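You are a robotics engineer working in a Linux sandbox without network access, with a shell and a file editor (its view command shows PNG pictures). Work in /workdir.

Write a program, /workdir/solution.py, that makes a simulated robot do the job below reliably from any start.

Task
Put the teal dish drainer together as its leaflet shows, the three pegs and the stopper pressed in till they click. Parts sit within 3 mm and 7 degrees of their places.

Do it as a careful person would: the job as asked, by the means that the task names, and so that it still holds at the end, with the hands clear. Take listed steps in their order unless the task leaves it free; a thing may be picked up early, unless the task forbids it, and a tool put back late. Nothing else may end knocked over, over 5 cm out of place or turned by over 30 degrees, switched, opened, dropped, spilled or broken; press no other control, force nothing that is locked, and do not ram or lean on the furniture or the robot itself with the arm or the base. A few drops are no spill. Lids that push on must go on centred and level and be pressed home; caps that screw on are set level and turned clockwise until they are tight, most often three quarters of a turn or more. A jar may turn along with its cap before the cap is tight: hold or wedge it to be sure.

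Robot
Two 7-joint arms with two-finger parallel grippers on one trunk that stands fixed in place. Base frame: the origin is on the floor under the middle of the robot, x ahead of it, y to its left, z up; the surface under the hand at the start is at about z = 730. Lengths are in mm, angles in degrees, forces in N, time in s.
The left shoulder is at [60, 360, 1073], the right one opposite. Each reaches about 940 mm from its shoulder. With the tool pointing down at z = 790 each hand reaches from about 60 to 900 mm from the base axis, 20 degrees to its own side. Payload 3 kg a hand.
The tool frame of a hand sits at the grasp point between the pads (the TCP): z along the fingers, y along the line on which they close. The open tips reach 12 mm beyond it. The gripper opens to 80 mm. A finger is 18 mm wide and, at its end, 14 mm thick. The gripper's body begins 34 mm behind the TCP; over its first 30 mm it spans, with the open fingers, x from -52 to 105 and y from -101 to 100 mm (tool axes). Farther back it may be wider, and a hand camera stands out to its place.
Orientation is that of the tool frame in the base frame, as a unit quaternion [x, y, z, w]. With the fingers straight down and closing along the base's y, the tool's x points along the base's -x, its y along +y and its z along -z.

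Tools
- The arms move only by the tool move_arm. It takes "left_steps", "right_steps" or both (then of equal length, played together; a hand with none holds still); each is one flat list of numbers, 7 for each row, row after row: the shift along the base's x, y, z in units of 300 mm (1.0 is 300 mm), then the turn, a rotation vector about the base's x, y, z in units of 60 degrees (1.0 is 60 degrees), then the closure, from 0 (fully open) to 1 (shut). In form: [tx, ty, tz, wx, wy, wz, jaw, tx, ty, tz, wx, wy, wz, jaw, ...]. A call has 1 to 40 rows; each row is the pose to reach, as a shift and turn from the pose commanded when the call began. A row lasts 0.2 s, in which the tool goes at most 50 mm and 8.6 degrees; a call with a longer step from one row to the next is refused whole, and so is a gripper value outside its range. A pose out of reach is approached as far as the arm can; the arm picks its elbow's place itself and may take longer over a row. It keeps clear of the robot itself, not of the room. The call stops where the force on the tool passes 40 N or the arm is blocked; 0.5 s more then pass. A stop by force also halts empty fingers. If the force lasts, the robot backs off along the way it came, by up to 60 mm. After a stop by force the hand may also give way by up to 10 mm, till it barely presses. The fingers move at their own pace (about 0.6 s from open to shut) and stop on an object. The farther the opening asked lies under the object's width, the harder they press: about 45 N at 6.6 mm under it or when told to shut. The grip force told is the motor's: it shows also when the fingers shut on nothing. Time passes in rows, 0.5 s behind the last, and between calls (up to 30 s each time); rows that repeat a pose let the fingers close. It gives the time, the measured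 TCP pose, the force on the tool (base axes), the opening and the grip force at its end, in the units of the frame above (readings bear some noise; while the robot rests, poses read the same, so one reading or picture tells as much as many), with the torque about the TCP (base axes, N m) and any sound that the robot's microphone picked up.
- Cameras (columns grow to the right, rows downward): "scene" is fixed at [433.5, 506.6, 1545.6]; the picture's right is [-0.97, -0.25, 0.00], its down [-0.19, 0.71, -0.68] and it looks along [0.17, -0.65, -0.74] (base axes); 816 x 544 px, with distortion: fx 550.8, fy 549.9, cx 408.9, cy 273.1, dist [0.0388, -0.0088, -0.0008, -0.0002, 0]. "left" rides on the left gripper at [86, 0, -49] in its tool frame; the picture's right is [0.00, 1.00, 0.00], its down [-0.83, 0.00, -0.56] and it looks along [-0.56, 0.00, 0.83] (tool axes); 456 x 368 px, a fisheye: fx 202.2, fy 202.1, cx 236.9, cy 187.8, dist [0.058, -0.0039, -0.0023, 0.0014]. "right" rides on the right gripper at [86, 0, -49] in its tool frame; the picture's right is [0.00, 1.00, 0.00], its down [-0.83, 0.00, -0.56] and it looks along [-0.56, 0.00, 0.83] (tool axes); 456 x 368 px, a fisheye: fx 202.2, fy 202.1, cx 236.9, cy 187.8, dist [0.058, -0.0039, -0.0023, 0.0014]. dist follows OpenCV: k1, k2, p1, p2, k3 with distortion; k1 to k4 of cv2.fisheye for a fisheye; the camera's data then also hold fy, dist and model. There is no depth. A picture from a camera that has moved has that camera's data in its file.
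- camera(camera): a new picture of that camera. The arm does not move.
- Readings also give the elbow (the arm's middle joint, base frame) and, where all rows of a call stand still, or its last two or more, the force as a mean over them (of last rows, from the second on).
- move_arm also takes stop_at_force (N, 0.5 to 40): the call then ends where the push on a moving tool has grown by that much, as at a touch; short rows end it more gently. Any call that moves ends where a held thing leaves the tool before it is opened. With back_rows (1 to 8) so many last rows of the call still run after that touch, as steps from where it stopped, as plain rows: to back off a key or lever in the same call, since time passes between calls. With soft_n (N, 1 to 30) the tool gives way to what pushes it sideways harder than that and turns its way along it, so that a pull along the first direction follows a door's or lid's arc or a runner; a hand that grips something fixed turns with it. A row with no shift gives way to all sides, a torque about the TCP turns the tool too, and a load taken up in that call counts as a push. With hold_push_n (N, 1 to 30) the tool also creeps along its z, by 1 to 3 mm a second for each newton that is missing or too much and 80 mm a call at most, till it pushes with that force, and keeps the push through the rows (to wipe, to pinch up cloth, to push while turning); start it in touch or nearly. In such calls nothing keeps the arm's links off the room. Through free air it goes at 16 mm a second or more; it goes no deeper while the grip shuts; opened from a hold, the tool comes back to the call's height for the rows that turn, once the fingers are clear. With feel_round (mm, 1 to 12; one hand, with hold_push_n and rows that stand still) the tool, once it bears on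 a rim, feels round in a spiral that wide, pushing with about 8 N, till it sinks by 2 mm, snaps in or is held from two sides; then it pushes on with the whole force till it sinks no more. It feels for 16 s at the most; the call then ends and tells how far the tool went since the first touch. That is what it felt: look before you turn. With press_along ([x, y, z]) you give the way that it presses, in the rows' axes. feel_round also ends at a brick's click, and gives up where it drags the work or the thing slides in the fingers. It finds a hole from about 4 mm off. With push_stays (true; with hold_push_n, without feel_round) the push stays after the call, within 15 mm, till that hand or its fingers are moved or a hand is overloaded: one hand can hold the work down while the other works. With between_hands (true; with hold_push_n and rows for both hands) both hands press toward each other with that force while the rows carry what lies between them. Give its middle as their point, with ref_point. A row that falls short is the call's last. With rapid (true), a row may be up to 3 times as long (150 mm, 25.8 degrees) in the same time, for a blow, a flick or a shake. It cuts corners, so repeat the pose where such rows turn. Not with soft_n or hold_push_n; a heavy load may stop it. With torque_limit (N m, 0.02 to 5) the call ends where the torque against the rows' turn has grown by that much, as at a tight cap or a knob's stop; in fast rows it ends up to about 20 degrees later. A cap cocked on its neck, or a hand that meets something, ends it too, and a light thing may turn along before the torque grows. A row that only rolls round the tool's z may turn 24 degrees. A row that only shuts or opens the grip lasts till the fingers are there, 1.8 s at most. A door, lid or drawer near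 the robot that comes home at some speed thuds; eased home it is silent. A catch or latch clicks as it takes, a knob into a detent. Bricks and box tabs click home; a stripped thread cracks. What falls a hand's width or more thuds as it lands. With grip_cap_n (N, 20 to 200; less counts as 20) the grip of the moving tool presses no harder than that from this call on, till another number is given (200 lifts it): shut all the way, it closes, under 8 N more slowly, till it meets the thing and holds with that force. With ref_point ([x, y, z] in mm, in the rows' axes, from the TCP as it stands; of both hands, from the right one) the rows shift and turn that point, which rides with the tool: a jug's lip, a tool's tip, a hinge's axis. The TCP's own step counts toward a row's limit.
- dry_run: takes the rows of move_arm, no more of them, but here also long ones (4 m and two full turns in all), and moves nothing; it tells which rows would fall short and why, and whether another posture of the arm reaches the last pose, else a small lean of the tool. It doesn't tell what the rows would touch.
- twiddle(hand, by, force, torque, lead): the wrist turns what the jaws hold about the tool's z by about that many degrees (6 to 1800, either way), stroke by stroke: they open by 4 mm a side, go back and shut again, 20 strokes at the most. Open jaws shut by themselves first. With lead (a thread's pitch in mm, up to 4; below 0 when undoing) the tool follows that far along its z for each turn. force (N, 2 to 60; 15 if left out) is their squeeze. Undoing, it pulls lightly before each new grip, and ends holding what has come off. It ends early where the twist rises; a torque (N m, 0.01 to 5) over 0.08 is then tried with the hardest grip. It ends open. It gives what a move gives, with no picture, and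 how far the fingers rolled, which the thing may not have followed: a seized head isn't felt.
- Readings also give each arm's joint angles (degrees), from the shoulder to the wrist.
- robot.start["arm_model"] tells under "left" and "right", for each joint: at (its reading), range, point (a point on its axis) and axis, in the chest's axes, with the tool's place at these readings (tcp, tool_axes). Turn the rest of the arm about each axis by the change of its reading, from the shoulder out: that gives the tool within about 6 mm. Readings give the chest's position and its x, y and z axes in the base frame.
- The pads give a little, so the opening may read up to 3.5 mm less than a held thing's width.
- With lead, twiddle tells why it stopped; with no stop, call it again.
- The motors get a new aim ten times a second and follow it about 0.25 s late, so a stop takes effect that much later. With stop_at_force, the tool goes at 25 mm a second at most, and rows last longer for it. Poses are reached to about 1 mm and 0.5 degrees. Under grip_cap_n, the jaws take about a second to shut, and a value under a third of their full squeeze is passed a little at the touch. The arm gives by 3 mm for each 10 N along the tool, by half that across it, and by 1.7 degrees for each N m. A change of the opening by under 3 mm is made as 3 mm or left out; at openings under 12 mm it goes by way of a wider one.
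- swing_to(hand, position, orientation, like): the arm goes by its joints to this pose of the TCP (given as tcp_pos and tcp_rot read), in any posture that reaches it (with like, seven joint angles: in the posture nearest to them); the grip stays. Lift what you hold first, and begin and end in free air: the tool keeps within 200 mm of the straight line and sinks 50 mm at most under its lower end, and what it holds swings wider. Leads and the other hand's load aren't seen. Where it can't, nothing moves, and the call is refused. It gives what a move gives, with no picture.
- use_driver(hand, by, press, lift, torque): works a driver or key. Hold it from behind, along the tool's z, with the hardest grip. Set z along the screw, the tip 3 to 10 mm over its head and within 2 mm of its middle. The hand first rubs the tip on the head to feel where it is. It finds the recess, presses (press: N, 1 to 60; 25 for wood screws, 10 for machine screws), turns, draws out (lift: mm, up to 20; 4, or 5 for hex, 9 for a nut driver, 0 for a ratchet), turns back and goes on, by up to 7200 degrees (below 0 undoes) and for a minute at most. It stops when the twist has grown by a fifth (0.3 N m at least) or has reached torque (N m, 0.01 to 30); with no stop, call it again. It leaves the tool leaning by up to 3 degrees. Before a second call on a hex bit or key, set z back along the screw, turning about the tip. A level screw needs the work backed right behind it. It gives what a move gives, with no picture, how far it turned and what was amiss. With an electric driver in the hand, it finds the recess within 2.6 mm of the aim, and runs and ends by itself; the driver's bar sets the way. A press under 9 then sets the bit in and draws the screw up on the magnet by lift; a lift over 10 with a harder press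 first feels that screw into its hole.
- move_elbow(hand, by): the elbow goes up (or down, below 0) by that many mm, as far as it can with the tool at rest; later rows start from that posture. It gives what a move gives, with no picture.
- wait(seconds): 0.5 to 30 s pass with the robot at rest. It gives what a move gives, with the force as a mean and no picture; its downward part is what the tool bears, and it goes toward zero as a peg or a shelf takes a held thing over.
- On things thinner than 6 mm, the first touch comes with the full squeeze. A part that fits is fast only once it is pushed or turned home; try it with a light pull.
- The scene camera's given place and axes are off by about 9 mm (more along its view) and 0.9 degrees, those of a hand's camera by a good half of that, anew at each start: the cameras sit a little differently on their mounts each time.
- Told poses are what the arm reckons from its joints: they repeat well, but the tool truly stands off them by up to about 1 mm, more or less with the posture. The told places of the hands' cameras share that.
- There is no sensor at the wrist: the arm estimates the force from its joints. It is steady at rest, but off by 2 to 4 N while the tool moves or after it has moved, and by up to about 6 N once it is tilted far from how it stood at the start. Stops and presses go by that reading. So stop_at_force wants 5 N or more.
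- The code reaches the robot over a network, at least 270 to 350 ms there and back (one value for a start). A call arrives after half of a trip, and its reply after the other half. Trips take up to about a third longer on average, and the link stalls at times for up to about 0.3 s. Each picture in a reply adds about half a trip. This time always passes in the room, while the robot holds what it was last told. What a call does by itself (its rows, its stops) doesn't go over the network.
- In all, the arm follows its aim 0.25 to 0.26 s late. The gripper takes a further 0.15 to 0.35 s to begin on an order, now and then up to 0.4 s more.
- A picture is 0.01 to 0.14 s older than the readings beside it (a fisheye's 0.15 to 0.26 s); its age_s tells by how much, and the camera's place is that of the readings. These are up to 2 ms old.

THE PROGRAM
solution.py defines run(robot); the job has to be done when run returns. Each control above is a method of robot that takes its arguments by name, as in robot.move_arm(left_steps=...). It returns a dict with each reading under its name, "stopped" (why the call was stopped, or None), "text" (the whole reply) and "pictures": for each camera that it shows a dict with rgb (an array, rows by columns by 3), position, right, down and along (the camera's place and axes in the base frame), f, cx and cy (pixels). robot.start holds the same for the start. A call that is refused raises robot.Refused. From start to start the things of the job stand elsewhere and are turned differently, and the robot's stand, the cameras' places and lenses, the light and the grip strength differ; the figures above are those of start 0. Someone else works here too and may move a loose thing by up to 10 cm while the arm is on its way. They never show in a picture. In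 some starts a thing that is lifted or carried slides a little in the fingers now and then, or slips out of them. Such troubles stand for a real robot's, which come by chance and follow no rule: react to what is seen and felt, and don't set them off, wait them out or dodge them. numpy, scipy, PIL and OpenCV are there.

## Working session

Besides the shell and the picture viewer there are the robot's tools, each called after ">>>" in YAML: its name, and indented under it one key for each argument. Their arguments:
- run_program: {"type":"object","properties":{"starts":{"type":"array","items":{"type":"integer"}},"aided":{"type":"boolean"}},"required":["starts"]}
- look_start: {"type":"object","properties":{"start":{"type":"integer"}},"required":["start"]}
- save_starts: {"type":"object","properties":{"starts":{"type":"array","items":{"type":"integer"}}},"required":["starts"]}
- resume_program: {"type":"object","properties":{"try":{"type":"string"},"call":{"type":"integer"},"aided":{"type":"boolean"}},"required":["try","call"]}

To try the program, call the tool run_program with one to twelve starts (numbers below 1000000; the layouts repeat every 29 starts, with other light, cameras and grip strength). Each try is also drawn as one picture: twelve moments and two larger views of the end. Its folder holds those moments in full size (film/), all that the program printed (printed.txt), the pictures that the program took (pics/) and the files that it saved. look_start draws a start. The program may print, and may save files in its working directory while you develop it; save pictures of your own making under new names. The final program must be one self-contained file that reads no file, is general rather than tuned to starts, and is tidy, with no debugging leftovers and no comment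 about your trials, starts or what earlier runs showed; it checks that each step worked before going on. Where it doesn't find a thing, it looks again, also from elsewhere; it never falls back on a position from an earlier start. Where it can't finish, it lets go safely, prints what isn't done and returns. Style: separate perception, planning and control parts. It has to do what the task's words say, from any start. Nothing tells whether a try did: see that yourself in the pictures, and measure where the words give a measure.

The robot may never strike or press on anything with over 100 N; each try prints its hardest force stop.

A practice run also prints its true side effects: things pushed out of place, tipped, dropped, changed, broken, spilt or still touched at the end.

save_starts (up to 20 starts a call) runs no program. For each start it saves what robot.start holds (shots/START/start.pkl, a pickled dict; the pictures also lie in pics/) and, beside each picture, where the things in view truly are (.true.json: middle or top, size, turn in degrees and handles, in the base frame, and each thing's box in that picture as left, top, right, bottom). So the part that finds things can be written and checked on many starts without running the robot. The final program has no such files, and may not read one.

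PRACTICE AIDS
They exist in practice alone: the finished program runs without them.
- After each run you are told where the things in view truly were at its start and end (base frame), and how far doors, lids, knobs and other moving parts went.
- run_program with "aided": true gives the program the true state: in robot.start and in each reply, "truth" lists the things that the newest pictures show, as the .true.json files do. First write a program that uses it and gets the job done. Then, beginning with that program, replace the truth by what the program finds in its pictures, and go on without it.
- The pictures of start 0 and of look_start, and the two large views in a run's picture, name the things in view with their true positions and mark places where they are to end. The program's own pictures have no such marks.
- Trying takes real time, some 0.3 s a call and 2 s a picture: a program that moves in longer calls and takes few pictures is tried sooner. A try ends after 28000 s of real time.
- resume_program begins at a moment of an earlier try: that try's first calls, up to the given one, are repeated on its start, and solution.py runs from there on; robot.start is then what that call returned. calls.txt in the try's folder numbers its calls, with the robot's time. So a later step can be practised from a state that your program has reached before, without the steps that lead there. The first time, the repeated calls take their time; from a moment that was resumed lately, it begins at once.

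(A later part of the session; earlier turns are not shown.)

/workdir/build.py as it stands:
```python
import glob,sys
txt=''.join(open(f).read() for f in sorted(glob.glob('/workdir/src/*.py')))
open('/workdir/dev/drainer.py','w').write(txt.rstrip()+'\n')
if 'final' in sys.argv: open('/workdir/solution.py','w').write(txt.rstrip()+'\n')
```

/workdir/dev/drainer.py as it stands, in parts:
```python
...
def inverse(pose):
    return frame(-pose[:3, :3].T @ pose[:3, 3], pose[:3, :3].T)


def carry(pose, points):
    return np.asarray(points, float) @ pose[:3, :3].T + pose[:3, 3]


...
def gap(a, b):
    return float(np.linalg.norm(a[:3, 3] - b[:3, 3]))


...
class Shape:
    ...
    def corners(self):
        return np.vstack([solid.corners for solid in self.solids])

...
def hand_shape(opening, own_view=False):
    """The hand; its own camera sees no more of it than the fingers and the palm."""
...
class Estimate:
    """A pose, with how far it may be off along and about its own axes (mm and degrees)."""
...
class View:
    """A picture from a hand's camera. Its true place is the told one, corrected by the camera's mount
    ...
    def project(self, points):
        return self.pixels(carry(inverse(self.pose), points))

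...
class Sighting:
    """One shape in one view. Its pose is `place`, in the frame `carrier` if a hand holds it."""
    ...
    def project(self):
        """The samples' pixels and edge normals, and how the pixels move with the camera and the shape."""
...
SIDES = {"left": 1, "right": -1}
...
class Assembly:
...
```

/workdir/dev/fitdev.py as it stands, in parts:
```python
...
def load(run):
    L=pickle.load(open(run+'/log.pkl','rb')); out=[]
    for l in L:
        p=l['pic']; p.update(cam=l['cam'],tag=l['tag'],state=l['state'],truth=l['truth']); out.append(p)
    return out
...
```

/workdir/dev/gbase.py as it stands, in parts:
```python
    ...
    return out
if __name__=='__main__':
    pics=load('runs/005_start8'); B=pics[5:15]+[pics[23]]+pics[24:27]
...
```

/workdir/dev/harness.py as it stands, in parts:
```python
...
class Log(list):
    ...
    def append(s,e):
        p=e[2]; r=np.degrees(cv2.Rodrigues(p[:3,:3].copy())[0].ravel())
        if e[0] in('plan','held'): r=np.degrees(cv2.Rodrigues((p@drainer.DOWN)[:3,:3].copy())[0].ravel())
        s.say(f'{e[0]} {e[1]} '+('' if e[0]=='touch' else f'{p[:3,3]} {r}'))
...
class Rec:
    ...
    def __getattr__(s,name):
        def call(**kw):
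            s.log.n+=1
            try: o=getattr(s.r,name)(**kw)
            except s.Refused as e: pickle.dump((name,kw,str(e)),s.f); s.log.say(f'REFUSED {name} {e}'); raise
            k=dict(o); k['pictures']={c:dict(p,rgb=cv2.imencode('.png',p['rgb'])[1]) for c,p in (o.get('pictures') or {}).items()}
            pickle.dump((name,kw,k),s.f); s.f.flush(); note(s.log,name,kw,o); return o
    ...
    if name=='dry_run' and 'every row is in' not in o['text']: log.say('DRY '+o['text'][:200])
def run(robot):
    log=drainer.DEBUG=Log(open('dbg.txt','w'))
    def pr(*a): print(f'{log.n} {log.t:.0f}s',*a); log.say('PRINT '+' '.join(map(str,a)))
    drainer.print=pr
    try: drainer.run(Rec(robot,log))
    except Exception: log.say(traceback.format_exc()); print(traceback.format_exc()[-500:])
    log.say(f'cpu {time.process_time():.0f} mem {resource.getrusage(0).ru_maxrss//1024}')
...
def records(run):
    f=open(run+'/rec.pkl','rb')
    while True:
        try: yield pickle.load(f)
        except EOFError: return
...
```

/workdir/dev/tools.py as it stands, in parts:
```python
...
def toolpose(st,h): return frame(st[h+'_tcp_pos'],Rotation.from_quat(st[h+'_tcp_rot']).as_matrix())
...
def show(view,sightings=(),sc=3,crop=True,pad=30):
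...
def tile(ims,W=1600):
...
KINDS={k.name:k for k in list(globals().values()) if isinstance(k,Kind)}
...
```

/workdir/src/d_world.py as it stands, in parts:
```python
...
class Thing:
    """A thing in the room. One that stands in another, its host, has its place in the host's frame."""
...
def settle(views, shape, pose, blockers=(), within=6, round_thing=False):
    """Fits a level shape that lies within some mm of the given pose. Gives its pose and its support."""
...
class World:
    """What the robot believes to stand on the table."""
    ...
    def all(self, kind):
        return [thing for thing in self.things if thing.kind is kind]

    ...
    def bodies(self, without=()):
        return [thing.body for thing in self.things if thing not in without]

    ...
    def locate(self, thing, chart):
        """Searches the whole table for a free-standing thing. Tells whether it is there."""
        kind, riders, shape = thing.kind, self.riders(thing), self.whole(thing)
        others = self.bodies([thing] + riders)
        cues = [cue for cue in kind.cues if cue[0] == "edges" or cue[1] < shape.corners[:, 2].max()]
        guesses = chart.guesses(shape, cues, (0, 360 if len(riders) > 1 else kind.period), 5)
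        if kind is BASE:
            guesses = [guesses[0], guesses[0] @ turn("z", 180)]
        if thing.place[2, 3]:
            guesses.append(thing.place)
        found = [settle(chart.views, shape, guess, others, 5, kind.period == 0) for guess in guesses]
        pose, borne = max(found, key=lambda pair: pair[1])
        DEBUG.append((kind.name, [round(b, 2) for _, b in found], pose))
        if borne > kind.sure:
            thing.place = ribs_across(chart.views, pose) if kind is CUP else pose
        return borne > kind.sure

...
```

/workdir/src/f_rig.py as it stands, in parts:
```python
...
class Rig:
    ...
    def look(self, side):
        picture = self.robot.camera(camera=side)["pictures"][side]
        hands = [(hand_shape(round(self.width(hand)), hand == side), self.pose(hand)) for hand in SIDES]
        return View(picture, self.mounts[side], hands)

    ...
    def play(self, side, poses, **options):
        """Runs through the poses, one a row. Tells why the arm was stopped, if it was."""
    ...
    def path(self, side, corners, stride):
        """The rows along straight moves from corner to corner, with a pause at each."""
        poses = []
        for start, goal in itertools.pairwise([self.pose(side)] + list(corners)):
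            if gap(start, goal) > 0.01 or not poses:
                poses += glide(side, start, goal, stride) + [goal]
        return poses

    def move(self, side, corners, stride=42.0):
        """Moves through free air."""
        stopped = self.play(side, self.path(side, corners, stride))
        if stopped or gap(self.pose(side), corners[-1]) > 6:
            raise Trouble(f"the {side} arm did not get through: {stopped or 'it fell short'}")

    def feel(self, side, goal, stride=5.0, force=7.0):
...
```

>>> run_program:
  starts: [100,117]

```text
start 100: the program ran to its end; ended at 372 s after 149 calls; force stops 0; side effects: none; picture: runs/015_start100/film.png
truly, at the start (base frame, mm): drainer base middle [651.0, -32.0, 740.0], turned -87.0 degrees; bamboo rail middle [452.0, 55.0, 739.0], turned 92.0 degrees; bamboo rail middle [850.0, 277.0, 739.0], turned -92.0 degrees; plate divider middle [521.0, 263.0, 778.0], turned -86.0 degrees; plate divider middle [561.0, 265.0, 778.0], turned -86.0 degrees; plate divider middle [601.0, 268.0, 778.0], turned -86.0 degrees; plate divider middle [641.0, 271.0, 778.0], turned -86.0 degrees; plate divider middle [681.0, 274.0, 778.0], turned -86.0 degrees; cutlery cup middle [642.0, -294.0, 772.0], turned 129.0 degrees; cup partition middle [771.0, -296.0, 786.0], turned -75.0 degrees; brush pot middle [469.0, -389.0, 760.0], turned 11.0 degrees; glass peg middle [799.0, -122.0, 783.0], turned -87.0 degrees; glass peg middle [802.0, -167.0, 783.0], turned -87.0 degrees; glass peg middle [805.0, -212.0, 783.0], turned -87.0 degrees; drain stopper middle [789.0, -383.0, 739.0], turned -23.0 degrees; divider block middle [601.0, 268.0, 741.0], turned -86.0 degrees
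truly, at the end (base frame, mm): drainer base middle [651.0, -31.0, 740.0], turned -87.0 degrees; bamboo rail middle [452.0, 55.0, 739.0], turned 92.0 degrees; bamboo rail middle [850.0, 277.0, 739.0], turned -92.0 degrees; plate divider middle [521.0, 263.0, 778.0], turned -86.0 degrees; plate divider middle [561.0, 265.0, 778.0], turned -86.0 degrees; plate divider middle [601.0, 268.0, 778.0], turned -86.0 degrees; plate divider middle [641.0, 271.0, 778.0], turned -86.0 degrees; plate divider middle [681.0, 274.0, 778.0], turned -86.0 degrees; cutlery cup middle [642.0, -294.0, 772.0], turned 129.0 degrees; cup partition middle [771.0, -296.0, 786.0], turned -75.0 degrees; brush pot middle [469.0, -389.0, 760.0], turned 11.0 degrees; glass peg middle [799.0, -122.0, 783.0], turned -87.0 degrees; glass peg middle [802.0, -167.0, 783.0], turned -87.0 degrees; glass peg middle [805.0, -212.0, 783.0], turned -87.0 degrees; drain stopper middle [584.0, -148.0, 746.0], turned -19.0 degrees; valve cover middle [570.0, -505.0, 749.0], turned -90.0 degrees
65 166s Trouble: the right arm did not get through: it fell short
109 260s Trouble: no hand can get at the stopper

start 117: the program ran to its end; ended at 364 s after 149 calls; force stops 0; side effects: none; picture: runs/015_start117/film.png
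truly, at the start (base frame, mm): drainer base middle [557.0, 32.0, 740.0], turned -87.0 degrees; bamboo rail middle [750.0, 372.0, 739.0], turned 91.0 degrees; bamboo rail middle [748.0, 27.0, 739.0], turned -56.0 degrees; plate divider middle [541.0, 277.0, 778.0], turned -58.0 degrees; plate divider middle [575.0, 298.0, 778.0], turned -58.0 degrees; plate divider middle [609.0, 319.0, 778.0], turned -58.0 degrees; plate divider middle [643.0, 340.0, 778.0], turned -58.0 degrees; plate divider middle [677.0, 361.0, 778.0], turned -58.0 degrees; cutlery cup middle [422.0, -186.0, 772.0], turned 120.0 degrees; cup partition middle [785.0, -256.0, 786.0], turned -77.0 degrees; brush pot middle [625.0, -343.0, 760.0], turned 45.0 degrees; glass peg middle [776.0, -91.0, 783.0], turned -81.0 degrees; glass peg middle [783.0, -135.0, 783.0], turned -81.0 degrees; glass peg middle [790.0, -179.0, 783.0], turned -81.0 degrees; drain stopper middle [599.0, -183.0, 739.0], turned -151.0 degrees; divider block middle [609.0, 319.0, 741.0], turned -58.0 degrees
truly, at the end (base frame, mm): drainer base middle [557.0, 32.0, 740.0], turned -87.0 degrees; bamboo rail middle [750.0, 372.0, 739.0], turned 91.0 degrees; bamboo rail middle [748.0, 27.0, 739.0], turned -56.0 degrees; plate divider middle [541.0, 277.0, 778.0], turned -58.0 degrees; plate divider middle [575.0, 298.0, 778.0], turned -58.0 degrees; plate divider middle [609.0, 319.0, 778.0], turned -58.0 degrees; plate divider middle [643.0, 340.0, 778.0], turned -58.0 degrees; plate divider middle [677.0, 361.0, 778.0], turned -58.0 degrees; cutlery cup middle [422.0, -186.0, 772.0], turned 120.0 degrees; cup partition middle [785.0, -256.0, 786.0], turned -77.0 degrees; brush pot middle [625.0, -343.0, 760.0],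 turned 45.0 degrees; glass peg middle [776.0, -91.0, 783.0], turned -81.0 degrees; glass peg middle [783.0, -135.0, 783.0], turned -81.0 degrees; glass peg middle [790.0, -179.0, 783.0], turned -81.0 degrees; drain stopper middle [489.0, -84.0, 746.0], turned -148.0 degrees; valve cover middle [570.0, -455.0, 749.0], turned -90.0 degrees
70 168s Trouble: the right arm did not get through: it fell short
111 258s Trouble: no hand can get at the stopper
```

```bash
cd /workdir && cat runs/015_start100/dbg.txt | cut -c1-200; sed -n 55,70p runs/015_start100/calls.txt | cut -c1-250
```

```text
  44    91s calibrate [0.9 0.9 0.8 0.9 0.9 0.9 0.8 0.9 0.9 0.9 0.9 0.9 0.8 0.9] [651.8 -31.7 729.5] [  0.1  -0.1 -86.7]
  44    91s base [0.89, 0.3, 0.9] [651.8 -31.7 729.5] [  0.1  -0.1 -86.7]
  44    91s cutlery cup [0.69, 0.38, 0.32, 0.26, 0.35] [ 642.9 -293.7  730.8] [-0.   0.  38.6]
  44    91s brush pot [0.73, 0.33, 0.21, 0.24, 0.33] [ 470.3 -389.4  730. ] [0. 0. 0.]
  44    91s divider block [0.84, 0.63, 0.67, 0.52, 0.52] [601.6 268.3 729.4] [ 0.  -0.  93.9]
  44    91s slotted block [0.67, 0.32, 0.24, 0.23, 0.25] [ 772.3 -296.6  729.5] [  0.    0.  104.7]
  44    91s rail [0.85, 0.7, 0.64, 0.63, 0.54] [453.3  54.6 729.6] [-0.  0. 92.]
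  44    91s rail [0.82, 0.7, 0.16, 0.17, 0.46] [453.7  54.2 730. ] [-0.   0.  92.2]
  44    91s peg block [0.82, 0.55, 0.58, 0.26, 0.26] [ 802.9 -167.5  729.9] [-0.  -0.  93.7]
  44    91s stopper [0.67, 0.44, 0.3, 0.28, 0.44] [ 789.5 -383.5  729.3] [0. 0. 0.]
  44    91s leaflet [0.76, 0.48, 0.41] [854.7 -83.6 731.2] [ -0.    0.  -87.5]
  45    91s plan ('stopper', 'right', (3.0), 0) [ 0.  0. 21.] [  0.  -0. 150.]
  48   128s track stopper 0.54 [ 0.1 -1.  -0.3] [0. 0. 0.]
  58   150s track base 0.8 [ 0.3 -0.  -0. ] [-0.   0.   0.1]
  58   150s held [0.46, 0.45] [ 2.4 -1.1 21.2] [  4.   -1.2 149.9]
  61   156s touch ((4.6), array([-0.4,  0.4])) 
  63   161s heard snap
  65   166s PRINT Trouble: the right arm did not get through: it fell short
 109   260s base [0.28, 0.79, 0.79] [651.9 -31.4 729.6] [  0.1  -0.  -86.6]
 109   260s cutlery cup [0.68, 0.36, 0.36, 0.25, 0.37, 0.68] [ 643.1 -294.   730.7] [ -0.    0.  128.6]
 109   260s brush pot [0.75, 0.33, 0.2, 0.25, 0.42, 0.75] [ 470.3 -389.8  730. ] [0. 0. 0.]
 109   260s divider block [0.78, 0.6, 0.63, 0.5, 0.5, 0.78] [601.5 268.4 729.3] [ 0.   0.  93.8]
 109   260s slotted block [0.66, 0.32, 0.23, 0.26, 0.29, 0.66] [ 772.4 -296.7  729.5] [  0.   0. 105.]
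 109   260s rail [0.47, 0.68, 0.26, 0.17, 0.15, 0.32] [850.  276.3 730. ] [-0.   0.  88.2]
 109   260s rail [0.82, 0.0, 0.62, 0.6, 0.52, 0.82] [453.1  54.7 729.5] [-0.  0. 92.]
 109   260s peg block [0.77, 0.52, 0.54, 0.26, 0.25, 0.77] [ 802.8 -167.3  729.8] [-0.  -0.  93.6]
 109   260s PRINT Trouble: no hand can get at the stopper
 149   372s base [0.28, 0.81, 0.81] [651.7 -31.2 729.4] [  0.    0.  -86.6]
 149   372s cutlery cup [0.68, 0.36, 0.35, 0.29, 0.36, 0.68] [ 643.  -293.7  730.6] [ -0.    0.  128.5]
 149   372s brush pot [0.72, 0.35, 0.25, 0.19, 0.38, 0.72] [ 470.2 -389.4  729.8] [0. 0. 0.]
 149   372s divider block [0.8, 0.64, 0.61, 0.51, 0.51, 0.8] [601.3 268.7 729.2] [ 0.   0.  93.8]
 149   372s slotted block [0.67, 0.31, 0.25, 0.24, 0.21, 0.67] [ 772.2 -296.3  729.4] [  0.    0.  104.9]
 149   372s rail [0.83, 0.68, 0.18, 0.23, 0.37, 0.68] [453.3  54.7 729.7] [ 0.   0.  92.1]
 149   372s rail [0.66, 0.68, 0.17, 0.14, 0.35, 0.35] [849.7 276.6 729.7] [-0.   0.  88.1]
 149   372s peg block [0.79, 0.55, 0.56, 0.18, 0.27, 0.79] [ 802.7 -167.1  729.6] [-0.  -0.  93.6]
 149   372s cpu 98 mem 301
55 145.7 s dry_run
56 149.9 s move_arm
57 150.3 s camera
58 150.9 s camera
59 152.5 s move_arm
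60 153.9 s move_arm
61 156.1 s move_arm
62 158.5 s move_arm
63 160.9 s move_arm
64 163.4 s move_arm
65 165.8 s move_arm
66 170.2 s move_arm
67 175.6 s move_arm
68 176.8 s move_arm
69 179.2 s move_arm
70 179.6 s camera
```

```bash
cd /workdir && cat > dev/calls.py <<'E'
import sys; from harness import *
run,a,b=sys.argv[1],int(sys.argv[2]),int(sys.argv[3])
for i,(n,k,o) in enumerate(records('runs/'+run)):
    if a<=i<=b and n!='camera':
        if isinstance(o,str): print(i,n,o); continue
        s=[x for x in k if x.endswith('_steps')]
        if n=='dry_run' or not s: print(i,n,o['text'][:100]); continue
        h=s[0][:-6]; r=np.array(k[s[0]]).reshape(-1,7)
        print(i,h,len(r),'last',r[-1,:3]*300,r[-1,3:6]*60,round(80*(1-r[-1,6])),{x:v for x,v in k.items() if x not in s and x!='press_along'},'->',np.array(o[h+'_tcp_pos']),'F',np.array(o[h+'_wrist_force']),'w',o[h+'_grip_width'],o.get('heard') or '',(o['stopped'] or '')[:60])
E
./py dev/calls.py 015_start100 45 68; ./py dev/calls.py 015_start117 62 72; cat runs/015_start117/dbg.txt | sed -n 12,22p
```

```text
45 dry_run every row is in reach
46 right 22 last [ 323.2   44.6 -240.6] [  0.4  -0.3 143.2] 44 {} -> [ 773.6 -385.7  809.7] F [ 0.8 -2.6 -0.4] w 44.0  
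47 right 2 last [ 15.9   2.2 -12.4] [-0.3 -0.2  7. ] 44 {} -> [ 789.1 -383.8  797.7] F [ 0.6 -1.5  0.4] w 44.0  
49 right 3 last [  0.5  -0.6 -28.4] [-0.1  0.   0.3] 44 {} -> [ 789.8 -384.5  769.3] F [ 2.2 -0.3  1.8] w 44.0  
50 right 5 last [ -0.2   0.1 -19.3] [-0.1  0.  -0.3] 44 {'stop_at_force': 7.0} -> [ 789.7 -383.5  749.9] F [ 1.4 -1.5  1. ] w 44.0  
51 right 5 last [0. 0. 0.] [0. 0. 0.] 0 {} -> [ 789.7 -383.6  749.9] F [ 1.3 -1.5  1. ] w 21.6  
52 right 5 last [ 0.  0. 26.] [0. 0. 0.] 0 {} -> [ 789.4 -383.8  775.6] F [ 2.1 -1.2  0. ] w 21.6  
53 right 16 last [-205.   236.    89.7] [ 0.3 -0.3  3.6] 0 {} -> [ 584.3 -147.6  865.1] F [ 1.7 -1.5  1. ] w 21.6  
54 right 19 last [  0.1  -0.2 -89.8] [-0.  -0.2 -0.5] 0 {'stop_at_force': 7.0} -> [ 584.7 -147.7  775.6] F [0.2 0.5 1.6] w 22.4  
55 dry_run every row is in reach
56 left 17 last [  91.1 -412.9 -122.8] [-16.7 -21.8 -73.4] 80 {} -> [540.6  16.6 926.9] F [1.1 0.9 0.4] w 80.1  
59 right 2 last [ 2.5 -1.2 -5. ] [1.8 2.9 0.1] 0 {} -> [ 587.2 -149.5  770.7] F [ 1.  -0.3  1.7] w 22.6  
60 right 2 last [-0.1  0.3 -4.6] [-0.1  0.2  0.2] 0 {} -> [ 587.3 -149.5  766.2] F [-0.3 -0.5  1.1] w 22.6  
61 right 9 last [ -0.2   0.3 -11.6] [0.  0.3 0.2] 0 {'stop_at_force': 6} -> [ 586.7 -148.8  761.2] F [ 0.5 -0.8  2. ] w 22.6  stopped in row 6 (right hand): the force on the tool changed
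62 right 8 last [0. 0. 0.] [0. 0. 0.] 0 {'hold_push_n': 10} -> [ 586.1 -148.3  758.1] F [-3.8 -0.7  9.7] w 22.6  
63 right 8 last [0. 0. 0.] [0. 0. 0.] 0 {'hold_push_n': 20} -> [ 585.7 -148.6  756.8] F [-6.2 -2.5 17.5] w 22.6 snap 
64 right 5 last [0. 0. 0.] [0. 0. 0.] 28 {} -> [ 586.2 -149.   756.7] F [ 1.2 -0.5  0.5] w 27.5  
65 right 8 last [ 0.   0.  61.7] [0. 0. 0.] 28 {} -> [ 586.6 -148.7  812.1] F [ 0.6 -0.3 -0.4] w 27.5  
66 left 17 last [-90.7 413.1 123.2] [16.5 21.5 73.7] 80 {} -> [ 449.9  430.2 1050.1] F [0.3 0.4 0.7] w 80.1  
67 right 22 last [-130.1 -268.1  226.6] [  -4.     1.1 -146.3] 28 {} -> [ 456.7 -417.6 1038.9] F [ 0.4 -1.2  1.6] w 27.5  
68 right 2 last [ -6.7 -12.4  11.1] [-0.2  0.3 -7. ] 28 {} -> [ 450.2 -429.1 1049.9] F [ 0.2 -1.4  1. ] w 27.5  
64 right 2 last [-1.5  0.5 -2.4] [-0.7  1.  -0.3] 0 {} -> [490.6 -84.4 770.3] F [ 0.8 -1.6  1.8] w 22.8  
65 right 2 last [-0.   0.2 -4.5] [-0.2  0.1  0.2] 0 {} -> [490.1 -84.1 766.3] F [ 0.1 -1.6 -0.3] w 22.8  
66 right 9 last [  0.5  -0.1 -12. ] [-0.2  0.1  0.2] 0 {'stop_at_force': 6} -> [490.8 -84.1 758.4] F [0.8 1.2 2.8] w 22.8  stopped in row 7 (right hand): the force on the tool changed
67 right 8 last [0. 0. 0.] [0. 0. 0.] 0 {'hold_push_n': 10} -> [491.1 -83.8 758.1] F [-0.6  0.2  9.6] w 22.8  
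68 right 8 last [0. 0. 0.] [0. 0. 0.] 0 {'hold_push_n': 20} -> [490.6 -83.9 756.2] F [-5.4 -1.7 19.6] w 22.6 snap 
69 right 5 last [0. 0. 0.] [0. 0. 0.] 28 {} -> [490.4 -83.9 756.2] F [-0.3  0.8  1.8] w 27.6  
70 right 8 last [ 0.   0.  62.9] [0. 0. 0.] 28 {} -> [490.4 -84.2 812.7] F [0.3 0.4 2.6] w 27.6  
71 left 21 last [-83.7 350.2 122.9] [ 23.   17.3 103.2] 80 {} -> [ 449.8  430.3 1049.8] F [-2.9  0.3  0.5] w 80.0  
72 right 14 last [ -40.6 -345.9  237.3] [  1.3  -3.1 -18.3] 28 {} -> [ 449.7 -430.  1050.4] F [ 0.1  0.6 -0.7] w 27.6  
  41    83s plan ('stopper', 'right', (3.0), 0) [ 0.  0. 21.] [ 0. -0. 15.]
  44   122s track stopper 0.56 [ 0.1 -0.  -0.2] [0. 0. 0.]
  51   135s DRY left hand would fall short: row 12, 13, 14 (row 12: the arm would meet the other arm; short by 31.0 mm and 3.0 degrees; no clear posture reaches the last pose from here; it does with the tool turned b
  52   135s DRY left hand would fall short: row 12, 13, 14 (row 12: the arm would meet the other arm; short by 4.0 mm and 0.0 degrees; no clear posture reaches the last pose from here; it does with the tool turned by
  56   142s track base 0.74 [-0.5 -0.5  0.5] [-0.   0.   0.1]
  56   142s held [0.46, 0.42] [ 1.3  0.  19.7] [-0.4  1.8 15. ]
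  59   147s touch ((5.3), array([ 0.4, -0.4])) 
  63   152s track base 0.76 [-0.6 -0.4 -0.3] [-0.  0. -0.]
  63   152s held [0.5, 0.35] [ 1.  -0.5 20.2] [-0.8  3.3 15. ]
  66   158s touch ((2.1), array([0.2, 0.1])) 
  68   163s heard snap
```

```bash
cd /workdir && python3 - <<'E'
s=open('dev/harness.py').read()
s=s.replace("""            s.log.n+=1
            try: o=getattr(s.r,name)(**kw)""","""            s.log.n+=1; snapshot(s.log.n)
            try: o=getattr(s.r,name)(**kw)""")
s=s.replace("def run(robot):","""ASM=[]; SN=[]
def snapshot(n):
    if not ASM: return
    A=ASM[0]; W=A.world; T=W.things; l=A.load
    if not SN: SN.extend([open('snap.pkl','wb'),None])
    c=W.clutter.astype(np.uint16); same=SN[1] is not None and (c==SN[1]).all(); SN[1]=c
    pickle.dump(dict(n=n,things=[(t.kind.name,t.place,T.index(t.host) if t.host else None,t.seat) for t in T],clutter=None if same else c,
        mounts={h:m.pose for h,m in A.rig.mounts.items()},load=l and (l.side,T.index(l.part),l.grip)),SN[0]); SN[0].flush()
def run(robot):
    init=drainer.Assembly.__init__
    def init2(s,r): init(s,r); ASM.append(s)
    drainer.Assembly.__init__=init2""")
open('dev/harness.py','w').write(s)
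E
cat > dev/pm.py <<'E'
"""post-mortem: state and views at any call of a recorded run"""
from tools import *
import harness, drainer, glob
class PM:
    def __init__(s,run):
        s.run=run=glob.glob('/workdir/runs/'+run+'*')[0]; s.L=list(harness.records(run)); s.S={}; f=open(run+'/snap.pkl','rb'); c=None
        while True:
            try: d=pickle.load(f)
            except EOFError: break
            c=d['clutter']=c if d['clutter'] is None else d['clutter']; s.S[d['n']]=d
        drainer.DEBUG=harness.Log(sys.stdout)
    def world(s,n):
        """world and load as they were just before call n"""
        d=s.S[min(n,max(s.S))]; W=World(); W.clutter=d['clutter'].astype(float); W.things=[Thing(KINDS[k],p.copy(),None,seat) for k,p,h,seat in d['things']]
        for t,e in zip(W.things,d['things']): t.host=None if e[2] is None else W.things[e[2]]
        l=d['load']; return W,l and (l[0],W.things[l[1]],l[2])
    def state(s,n):
        while isinstance(s.L[n][2],str) or s.L[n][0] in('dry_run','camera'): n-=1
        return s.L[n][2]
    def tool(s,n,h): return toolpose(s.state(n),h)
    def view(s,n):
        name,kw,o=s.L[n]; h=kw['camera']; p=o['pictures'][h]; st=s.state(n)
        v=View(dict(p,rgb=cv2.imdecode(p['rgb'],1)),Estimate(s.S[max(s.S)]['mounts'][h]),[(hand_shape(round(st[k+'_grip_width']),k==h),toolpose(st,k)) for k in SIDES]); v.side=h; return v
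    def looks(s,a=0,b=1e9): return [i for i,r in enumerate(s.L) if r[0]=='camera' and a<=i<=b]
    def overlay(s,n,sc=4,what='load',at=None,pad=40):
        v=s.view(n); m=n+1
        while m<len(s.L) and s.L[m][0]=='camera': m+=1
        W,l=s.world(at or m); S=[]; held=[(l[1].kind.shape,s.tool(n,l[0])@inverse(l[2]))] if l else []
        if l: S.append(Sighting(v,held[0][0],Estimate(held[0][1]),W.bodies(),hand_margin=.7))
        if what=='load' and l:
            q=(S[0].project()[0]+.5)*sc if len(S[0].points) else np.array([[200*sc,200*sc]])
        S+=[Sighting(v,t.kind.shape,Estimate(t.pose),W.bodies([t])+held) for t in W.things if t.pose[2,3]]
        im=show(v,S,sc,False)[::-1,::-1]
        if what!='all':
            if not(what=='load' and l): q=np.vstack([(v.project(carry(t.pose,t.kind.shape.corners))+.5)*sc for t in W.things if t.kind.name==what and t.pose[2,3]])
            a=np.maximum(q.min(0)-pad,0).astype(int); b=(q.max(0)+pad).astype(int); im=im[a[1]:b[1],a[0]:b[0]]
        im=im[::-1,::-1].copy(); cv2.putText(im,f'{n}{v.side[0]}',(2,14),0,.5,(0,255,255),1); return im
if __name__=='__main__':
    P=PM(sys.argv[1]); what,sc=sys.argv[2],float(sys.argv[3]); ns=[]
    for a in sys.argv[4:]: ns+=P.looks(*map(int,a.split('-'))) if '-' in a else [int(a)]
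    cv2.imwrite('/workdir/v/pm.png',tile([P.overlay(n,sc,what) for n in ns],1400))
E
python3 - <<'E'
s=open('/workdir/src/f_rig.py').read()
s=s.replace("""        stopped = self.play(side, self.path(side, corners, stride))
        if stopped""","""        stopped = self.play(side, self.path(side, corners, stride))
        if not stopped and 2 < gap(self.pose(side), corners[-1]) < 15:
            stopped = self.play(side, self.path(side, corners[-1:], stride))
        if stopped""")
open('/workdir/src/f_rig.py','w').write(s)
s=open('/workdir/src/d_world.py').read()
s=s.replace("""        found = [settle(chart.views, shape, guess, others, 5, kind.period == 0) for guess in guesses]
        pose, borne = max(found, key=lambda pair: pair[1])
""","""        found = [settle(chart.views, shape, guess, others, 5, kind.period == 0) for guess in guesses]
        pose, borne = max(found, key=lambda pair: pair[1] * all(gap(pair[0], at) > 18 for _, at in others))
""")
open('/workdir/src/d_world.py','w').write(s)
E
python3 build.py
```

```text
(no output)
```

>>> run_program:
  starts: [100,117]

```text
start 100: the program ran to its end; ended at 897 s after 423 calls; force stops 0; side effects: none; picture: runs/016_start100/film.png
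truly, at the start (base frame, mm): drainer base middle [651.0, -32.0, 740.0], turned -87.0 degrees; bamboo rail middle [452.0, 55.0, 739.0], turned 92.0 degrees; bamboo rail middle [850.0, 277.0, 739.0], turned -92.0 degrees; plate divider middle [521.0, 263.0, 778.0], turned -86.0 degrees; plate divider middle [561.0, 265.0, 778.0], turned -86.0 degrees; plate divider middle [601.0, 268.0, 778.0], turned -86.0 degrees; plate divider middle [641.0, 271.0, 778.0], turned -86.0 degrees; plate divider middle [681.0, 274.0, 778.0], turned -86.0 degrees; cutlery cup middle [642.0, -294.0, 772.0], turned 129.0 degrees; cup partition middle [771.0, -296.0, 786.0], turned -75.0 degrees; brush pot middle [469.0, -389.0, 760.0], turned 11.0 degrees; glass peg middle [799.0, -122.0, 783.0], turned -87.0 degrees; glass peg middle [802.0, -167.0, 783.0], turned -87.0 degrees; glass peg middle [805.0, -212.0, 783.0], turned -87.0 degrees; drain stopper middle [789.0, -383.0, 739.0], turned -23.0 degrees; divider block middle [601.0, 268.0, 741.0], turned -86.0 degrees
truly, at the end (base frame, mm): drainer base middle [652.0, -31.0, 740.0], turned -87.0 degrees; bamboo rail middle [721.0, 24.0, 746.0], turned 93.0 degrees; bamboo rail middle [641.0, 20.0, 746.0], turned -86.0 degrees; plate divider middle [684.0, -34.0, 781.0], turned 3.0 degrees; plate divider middle [682.0, -5.0, 781.0], turned -177.0 degrees; plate divider middle [681.0, 22.0, 781.0], turned -177.0 degrees; plate divider middle [680.0, 51.0, 781.0], turned 3.0 degrees; plate divider middle [678.0, 78.0, 781.0], turned 3.0 degrees; cutlery cup middle [716.0, -128.0, 779.0], turned 94.0 degrees; cup partition middle [716.0, -128.0, 791.0], turned -86.0 degrees; brush pot middle [640.0, -132.0, 767.0], turned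 14.0 degrees; glass peg middle [588.0, -67.0, 785.0], turned -86.0 degrees; glass peg middle [584.0, 5.0, 785.0], turned -87.0 degrees; glass peg middle [580.0, 77.0, 785.0], turned -87.0 degrees; drain stopper middle [584.0, -147.0, 746.0], turned -19.0 degrees; valve cover middle [570.0, -505.0, 749.0], turned -90.0 degrees

start 117: the program ran to its end; ended at 214 s after 101 calls; force stops 2, the hardest at 43 N; side effects: dr bung is still touched; picture: runs/016_start117/film.png
truly, at the start (base frame, mm): drainer base middle [557.0, 32.0, 740.0], turned -87.0 degrees; bamboo rail middle [750.0, 372.0, 739.0], turned 91.0 degrees; bamboo rail middle [748.0, 27.0, 739.0], turned -56.0 degrees; plate divider middle [541.0, 277.0, 778.0], turned -58.0 degrees; plate divider middle [575.0, 298.0, 778.0], turned -58.0 degrees; plate divider middle [609.0, 319.0, 778.0], turned -58.0 degrees; plate divider middle [643.0, 340.0, 778.0], turned -58.0 degrees; plate divider middle [677.0, 361.0, 778.0], turned -58.0 degrees; cutlery cup middle [422.0, -186.0, 772.0], turned 120.0 degrees; cup partition middle [785.0, -256.0, 786.0], turned -77.0 degrees; brush pot middle [625.0, -343.0, 760.0], turned 45.0 degrees; glass peg middle [776.0, -91.0, 783.0], turned -81.0 degrees; glass peg middle [783.0, -135.0, 783.0], turned -81.0 degrees; glass peg middle [790.0, -179.0, 783.0], turned -81.0 degrees; drain stopper middle [599.0, -183.0, 739.0], turned -151.0 degrees; divider block middle [609.0, 319.0, 741.0], turned -58.0 degrees
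truly, at the end (base frame, mm): drainer base middle [555.0, 30.0, 740.0], turned -87.0 degrees; bamboo rail middle [750.0, 372.0, 739.0], turned 91.0 degrees; bamboo rail middle [748.0, 27.0, 739.0], turned -56.0 degrees; plate divider middle [541.0, 277.0, 778.0], turned -58.0 degrees; plate divider middle [575.0, 298.0, 778.0], turned -58.0 degrees; plate divider middle [609.0, 319.0, 778.0], turned -58.0 degrees; plate divider middle [643.0, 340.0, 778.0], turned -58.0 degrees; plate divider middle [677.0, 361.0, 778.0], turned -58.0 degrees; cutlery cup middle [422.0, -186.0, 772.0], turned 120.0 degrees; cup partition middle [785.0, -256.0, 786.0], turned -77.0 degrees; brush pot middle [625.0, -343.0, 760.0], turned 45.0 degrees; glass peg middle [776.0, -91.0, 783.0], turned -81.0 degrees; glass peg middle [783.0, -135.0, 783.0], turned -81.0 degrees; glass peg middle [790.0, -179.0, 783.0], turned -81.0 degrees; drain stopper middle [617.0, -179.0, 740.0], turned -153.0 degrees; peg block middle [783.0, -135.0, 740.0], turned -81.0 degrees
95 197s Trouble: the right arm did not get through: stopped in row 5 (right hand): the force on the tool passed its limit at 43 N (the readings are from after the stop); the commanded pose is now the measured one
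 "/workdir/dev/drainer.py", line 1500, in set_down
    rig.move(side, [tool_at(height, probe)], 6)
    ~~~~~~~~^^^^^^^^^^^^^^^^^^^^^^^^^^^^^^^^^^^
  File "/workdir/dev/drainer.py", line 1305, in move
    raise Trouble(f"the {side} arm did not get through: {stopped or 'it fell short'}")
drainer.Trouble: the right arm did not get through: stopped in row 7 (right hand): the force on the tool passed its limit at 40 N (the readings are from after the stop); the commanded pose is now the measured one
```

```bash
cd /workdir; sed -n '12,$p' runs/016_start100/dbg.txt | cut -c1-150
```

```text
  45    92s plan ('stopper', 'right', (3.0), 0) [ 0.  0. 21.] [  0.  -0. 150.]
  49   131s track stopper 0.58 [ 0.2 -0.6 -0.3] [0. 0. 0.]
  59   153s track base 0.81 [ 0.1 -0.1  0.1] [-0.   0.   0.1]
  59   153s held [0.4, 0.49] [ 1.7 -0.6 19.6] [  6.1  -1.9 149.9]
  62   160s touch ((2.6), array([0.1, 0.3])) 
  64   165s heard snap
  68   172s track base 0.78 [ 0.2  0.4 -0.1] [-0. -0. -0.]
  68   172s placed 0.59 [ 0.4 -0.1  0.4] [ 0.2  0.  -0. ]
  72   183s plan ('rail', 'left', (3.7), 0) [ 0.  0. 15.] [  0.  -0. 180.]
  74   188s track rail 0.82 [-0.4  0.1  0.3] [ 0.  0. -0.]
  84   208s track base 0.72 [-0.5  0.2  0.6] [ 0.  -0.  -0.3]
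  84   208s held [0.81, 0.8] [ 0.5  0.9 14.7] [ -0.7   0.  179.8]
  87   214s touch ((10.1), array([0.1, 0.2])) 
  90   216s track base 0.71 [ 0.1 -0.2 -0.2] [ 0. -0.  0.]
  90   216s held [0.84, 0.83] [ 0.3  0.7 15. ] [ -0.6  -0.1 179.8]
  94   224s touch ((-0.7), array([0.1, 0.3])) 
  99   232s track base 0.77 [-0.4  0.1 -0.2] [-0.  -0.   0.1]
  99   232s placed 0.91 [-0.1  0.  -0.8] [ 0.   0.1 -0.1]
 103   250s track rail 0.89 [ 0.6 -0.4  0.4] [ 0.   0.  -0.2]
 110   263s track rail 0.89 [-0.2 -0.8  0.3] [0.  0.  0.2]
 111   263s plan ('rail', 'left', (2.6), 0) [ 0.  0. 15.] [  0.  -0. 180.]
 113   269s track rail 0.85 [-0.5  0.1 -0.1] [ 0.   0.  -0.1]
 123   288s track base 0.8 [-0.2  0.  -0.1] [-0.  -0.   0.2]
 123   288s held [0.85, 0.84] [ 0.5  1.1 15.5] [   0.4    0.  -179.9]
 127   296s touch ((-0.8), array([ 0.6, -0.4])) 
 132   305s track base 0.85 [-0.2  0.  -0.3] [-0.  -0.   0.2]
 132   305s placed 0.91 [-0.2  0.  -0.4] [ 0.1  0.1 -0. ]
 134   310s plan ('divider', 'left', (3.4), 0) [ 0.   0.  72.5] [  0.  -0. 180.]
 136   314s track divider block 0.83 [-0.2  0.1  0.2] [-0.   0.  -0.1]
 146   337s track base 0.87 [-0.2  0.2 -0.3] [ 0. -0.  0.]
 146   337s held [0.73, 0.72] [ 1.9  0.3 73.1] [ -0.    0.  179.8]
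 150   345s touch ((-0.5), array([-0.1,  0.3])) 
 155   355s track base 0.83 [-0.3 -0.6 -0. ] [-0.  -0.   0.1]
 155   355s placed 0.85 [-0.5  0.3 -1.2] [ 0.3 -0.6 -0.3]
 157   361s plan ('divider', 'left', (4.7), 0) [ 0.   0.  72.5] [  0.  -0. 180.]
 159   366s track divider block 0.81 [-0.1 -0.1  0. ] [-0.  0.  0.]
 169   388s track base 0.77 [-0.1  0.   0.3] [ 0.  -0.   0.1]
 169   388s held [0.7, 0.69] [ 0.9  0.1 72.2] [  0.5  -0.1 179.9]
 173   397s touch ((-0.4), array([ 0.5, -0.1])) 
 178   406s track base 0.81 [-0.2 -0.2 -0.4] [ 0.  -0.   0.1]
 178   406s placed 0.87 [-0.9  0.3 -1.7] [ 0.2 -0.7 -0.1]
 180   410s plan ('divider', 'left', (4.0), 0) [ 0.   0.  72.5] [  0.  -0. 180.]
 182   415s track divider block 0.77 [-0.2  0.3 -0.1] [ 0.   0.  -0.1]
 192   438s track base 0.73 [ 0.7 -0.1  0.7] [-0. -0. -0.]
 192   438s held [0.71, 0.7] [ 0.   0.2 72. ] [ -0.7  -0.  179.9]
 196   446s touch ((-0.3), array([-0.3,  0.7])) 
 201   455s track base 0.8 [-0.1  0.2 -0.2] [-0.  -0.   0.1]
 201   455s placed 0.82 [ 0.6 -0.2  0.2] [-0.2  0.   0.1]
 203   460s DRY left hand would fall short: row 35, 36, 37, 38, 39, 40 (row 35: joint 7 at its end (1 is at the shoulder); short by 7.0 mm and 86.0 de
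 204   460s DRY left hand would fall short: row 35, 36, 37, 38, 39, 40 (row 35: joint 7 at its end (1 is at the shoulder); short by 6.0 mm and 86.0 de
 205   460s DRY left hand would fall short: row 35, 36, 37, 38, 39, 40 (row 35: joint 7 at its end (1 is at the shoulder); short by 6.0 mm and 87.0 de
 206   460s DRY left hand would fall short: row 35, 36, 37, 38, 39, 40 (row 35: joint 7 at its end (1 is at the shoulder); short by 7.0 mm and 87.0 de
 207   460s DRY left hand would fall short: row 35, 36, 37, 38, 39, 40 (row 35: joint 7 at its end (1 is at the shoulder); short by 6.0 mm and 83.0 de
 208   460s DRY left hand would fall short: row 35, 36, 37, 38, 39, 40 (row 35: joint 7 at its end (1 is at the shoulder); short by 6.0 mm and 83.0 de
 209   460s DRY left hand would fall short: row 17, 18, 19, 20, 21, 22, 23, 24, 30, 31, 32, 33, 34, 35, 36, 37, 38, 39, 40 (row 17: joint 7 at its end
 210   460s DRY left hand would fall short: row 17, 18, 19, 20, 21, 22, 23, 24, 30, 31, 32, 33, 34, 35, 36, 37, 38, 39, 40 (row 17: joint 7 at its end
 211   460s DRY left hand would fall short: row 17, 18, 19, 20, 21, 22, 23, 24, 25, 26, 27, 28, 30, 31, 32, 33, 34, 35, 36, 37, 38, 39, 40 (row 17: jo
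 212   460s DRY left hand would fall short: row 35, 36, 37, 38, 39, 40 (row 35: joint 2, 7 at its end (1 is at the shoulder); short by 6.0 mm and 89.0
 213   460s DRY left hand would fall short: row 35, 36, 37, 38, 39, 40 (row 35: joint 7 at its end (1 is at the shoulder); short by 7.0 mm and 89.0 de
 214   460s plan ('divider', 'left', (7.7), 11) [ 0.   0.  72.5] [ 31.3  -0.  177.3]
 217   472s track divider block 0.67 [ 0.1 -0.5  0.2] [-0.  0.  0.]
 227   494s track base 0.73 [-0.  -0.1  0.1] [-0.  -0.  -0.1]
 227   494s held [0.7, 0.69] [ 0.5  0.7 72.1] [ -33.1   -0.2 -176.9]
 231   503s touch ((0.1), array([0.4, 0.4])) 
 236   512s track base 0.77 [-0.2  0.6 -0.3] [-0.  -0.   0.1]
 236   512s placed 0.78 [-0.2  0.1 -1.2] [ 0.1 -0.2  0.1]
 238   516s plan ('divider', 'left', (4.3), 0) [ 0.   0.  72.5] [  0.  -0. 180.]
 240   522s track divider block 0.7 [-0.1  0.2  0.2] [0. 0. 0.]
 250   544s track base 0.69 [-0.6 -0.1 -0.1] [ 0.  -0.  -0.1]
 250   544s held [0.73, 0.71] [ 0.5  0.6 73.5] [ -1.5  -0.1 180. ]
 254   553s touch ((-0.6), array([ 0.2, -0.5])) 
 259   562s track base 0.8 [ 0.4  0.  -0. ] [0.  0.  0.1]
 259   562s placed 0.87 [-0.8  0.5 -1.7] [ 0.1 -0.7 -0.1]
 262   572s plan ('peg', 'right', (2.5), 0) [ 0.  0. 72.] [ -0.  -0. -45.]
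 264   577s track peg block 0.72 [ 0.6 -0.3 -0. ] [-0.   0.  -0.1]
 274   602s track base 0.75 [-0.8 -0.1  0.5] [-0.  0.  0.]
 274   602s held [0.72, 0.72] [-0.1  0.2 71.2] [ -0.3  -0.4 -45. ]
 278   610s touch ((2.3), array([0.3, 0.6])) 
 280   615s heard snap
 284   622s track base 0.85 [ 0.3  0.3 -0.1] [-0.  -0.  -0.1]
 284   622s placed 0.81 [0.  0.2 1.5] [-0.1 -0.2 -0. ]
 286   627s plan ('peg', 'right', (2.9), 0) [ 0.  0. 72.] [0. 0. 0.]
 288   632s track peg block 0.7 [-0.3  0.3 -0.1] [-0.   0.  -0.1]
 295   650s DRY left hand would fall short: row 10, 11, 12 (row 10: the arm would meet the other arm; short by 38.0 mm and 4.0 degrees; no clear postu
 300   658s track base 0.75 [ 0.1 -0.2  0.2] [-0.  -0.  -0.2]
 300   658s held [0.72, 0.7] [-0.3 -0.1 71.8] [0.  0.3 0. ]
 304   666s touch ((1.9), array([0.6, 0.4])) 
 306   671s heard snap
 310   679s track base 0.78 [ 0.1  0.4 -0.4] [-0. -0. -0.]
 310   679s placed 0.77 [-0.3  0.5  2.4] [ 0.3 -0.3 -0. ]
 313   686s plan ('peg', 'right', (3.3), 0) [ 0.  0. 72.] [ -2.6  -9.8 -29.9]
 315   690s track peg block 0.75 [ 0.6 -0.3 -0.3] [-0.   0.  -0.1]
 326   710s track base 0.76 [0.1 0.1 0.2] [-0.  -0.   0.1]
 326   710s held [0.7, 0.69] [-0.5  0.6 71.4] [ -3.1 -11.  -29.9]
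 329   716s touch ((13.6), array([0. , 0.2])) 
 332   717s track base 0.77 [-0.1 -0.4  0.2] [-0.  -0.   0.1]
 332   717s held [0.71, 0.7] [-0.8  0.6 71.5] [ -3.  -10.6 -29.9]
 336   726s touch ((2.2), array([0.7, 0.2])) 
 338   730s heard snap
 342   737s track base 0.78 [ 0.6  0.5 -0.4] [-0. -0.  0.]
 342   737s placed 0.75 [-0.9  0.6  3.5] [-0.9 -1.3  0. ]
 344   742s plan ('brush pot', 'right', (2.5), 0) [ 0.  0. 44.] [ 0. -0. 75.]
 346   747s track brush pot 0.71 [-0.   0.1 -0.2] [0. 0. 0.]
 353   762s DRY left hand would fall short: row 12, 13, 14 (row 12: the arm would meet the other arm; short by 12.0 mm and 1.0 degrees; no clear postu
 354   762s DRY left hand would fall short: row 14, 15 (row 14: the arm would meet the other arm; short by 32.0 mm and 5.0 degrees; no clear posture r
 355   762s DRY left hand would fall short: row 16, 17 (row 16: the arm would meet the other arm; short by 8.0 mm and 1.0 degrees; no clear posture re
 356   762s DRY left hand would fall short: row 13, 14 (row 13: the arm would meet the other arm; short by 43.0 mm and 4.0 degrees; no clear posture r
 357   762s DRY left hand would fall short: row 12, 13 (row 12: the arm would meet the other arm; short by 9.0 mm and 1.0 degrees; no clear posture re
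 362   771s track base 0.72 [ 0.3 -0.5  0.3] [-0. -0. -0.]
 362   771s held [0.69, 0.68] [-0.1  0.5 43.6] [ 0.4  0.6 75. ]
 365   778s touch ((-0.1), array([-0.3,  0.6])) 
 370   787s track base 0.7 [-0.2  1.  -0.2] [-0.  -0.  -0.2]
 370   787s placed 0.88 [0.2 0.  0.2] [-0.4  0.   0. ]
 373   794s plan ('cutlery cup', 'right', (2.7), 0) [ 0.  0. 68.] [ -0.  -0. -90.]
 375   798s track cutlery cup 0.57 [ 0.3 -0.6 -0.4] [-0.   0.   1.1]
 382   814s DRY left hand would fall short: row 13, 14, 15 (row 13: the arm would meet the other arm; short by 29.0 mm and 3.0 degrees; no clear postu
 383   814s DRY left hand would fall short: row 14, 15 (row 14: the arm would meet the other arm; short by 33.0 mm and 5.0 degrees; no clear posture r
 384   814s DRY left hand would fall short: row 13, 14 (row 13: the arm would meet the other arm; short by 24.0 mm and 3.0 degrees; no clear posture r
 388   821s track base 0.71 [-0.4 -0.2  0.1] [-0.  -0.  -0.1]
 388   821s held [0.62, 0.6] [ 0.1  1.3 67.8] [  0.4   0.1 -89.1]
 391   827s touch ((0.1), array([0.9, 0.1])) 
 396   837s track base 0.73 [-0.  -0.1 -0.7] [-0.  -0.   0.2]
 396   837s placed 0.8 [-0.5 -0.7 -0.1] [-0.   0.4  0.3]
 398   842s plan ('partition', 'right', (2.7), 0) [ 0.  0. 80.] [0. 0. 0.]
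 400   848s track slotted block 0.63 [ 0.2 -0.3  0.1] [-0.  0.  0.]
 407   863s DRY left hand would fall short: row 13, 14 (row 13: the arm would meet the other arm; short by 42.0 mm and 5.0 degrees; no clear posture r
 408   863s DRY left hand would fall short: row 14, 15 (row 14: the arm would meet the other arm; short by 23.0 mm and 3.0 degrees; no clear posture r
 412   868s track base 0.75 [0.5 0.1 0.4] [-0.  -0.  -0.1]
 412   868s held [0.74, 0.73] [-0.3  0.3 79.1] [0.1 0.  0.1]
 416   879s touch ((1.2), array([0.5, 0.2])) 
 421   888s track base 0.72 [-0.1  0.3  0.1] [-0.  0. -0.]
 421   888s placed 0.84 [ 0.  -0.7  1.2] [-0.1 -0.1 -0. ]
 423   897s cpu 63 mem 297
```

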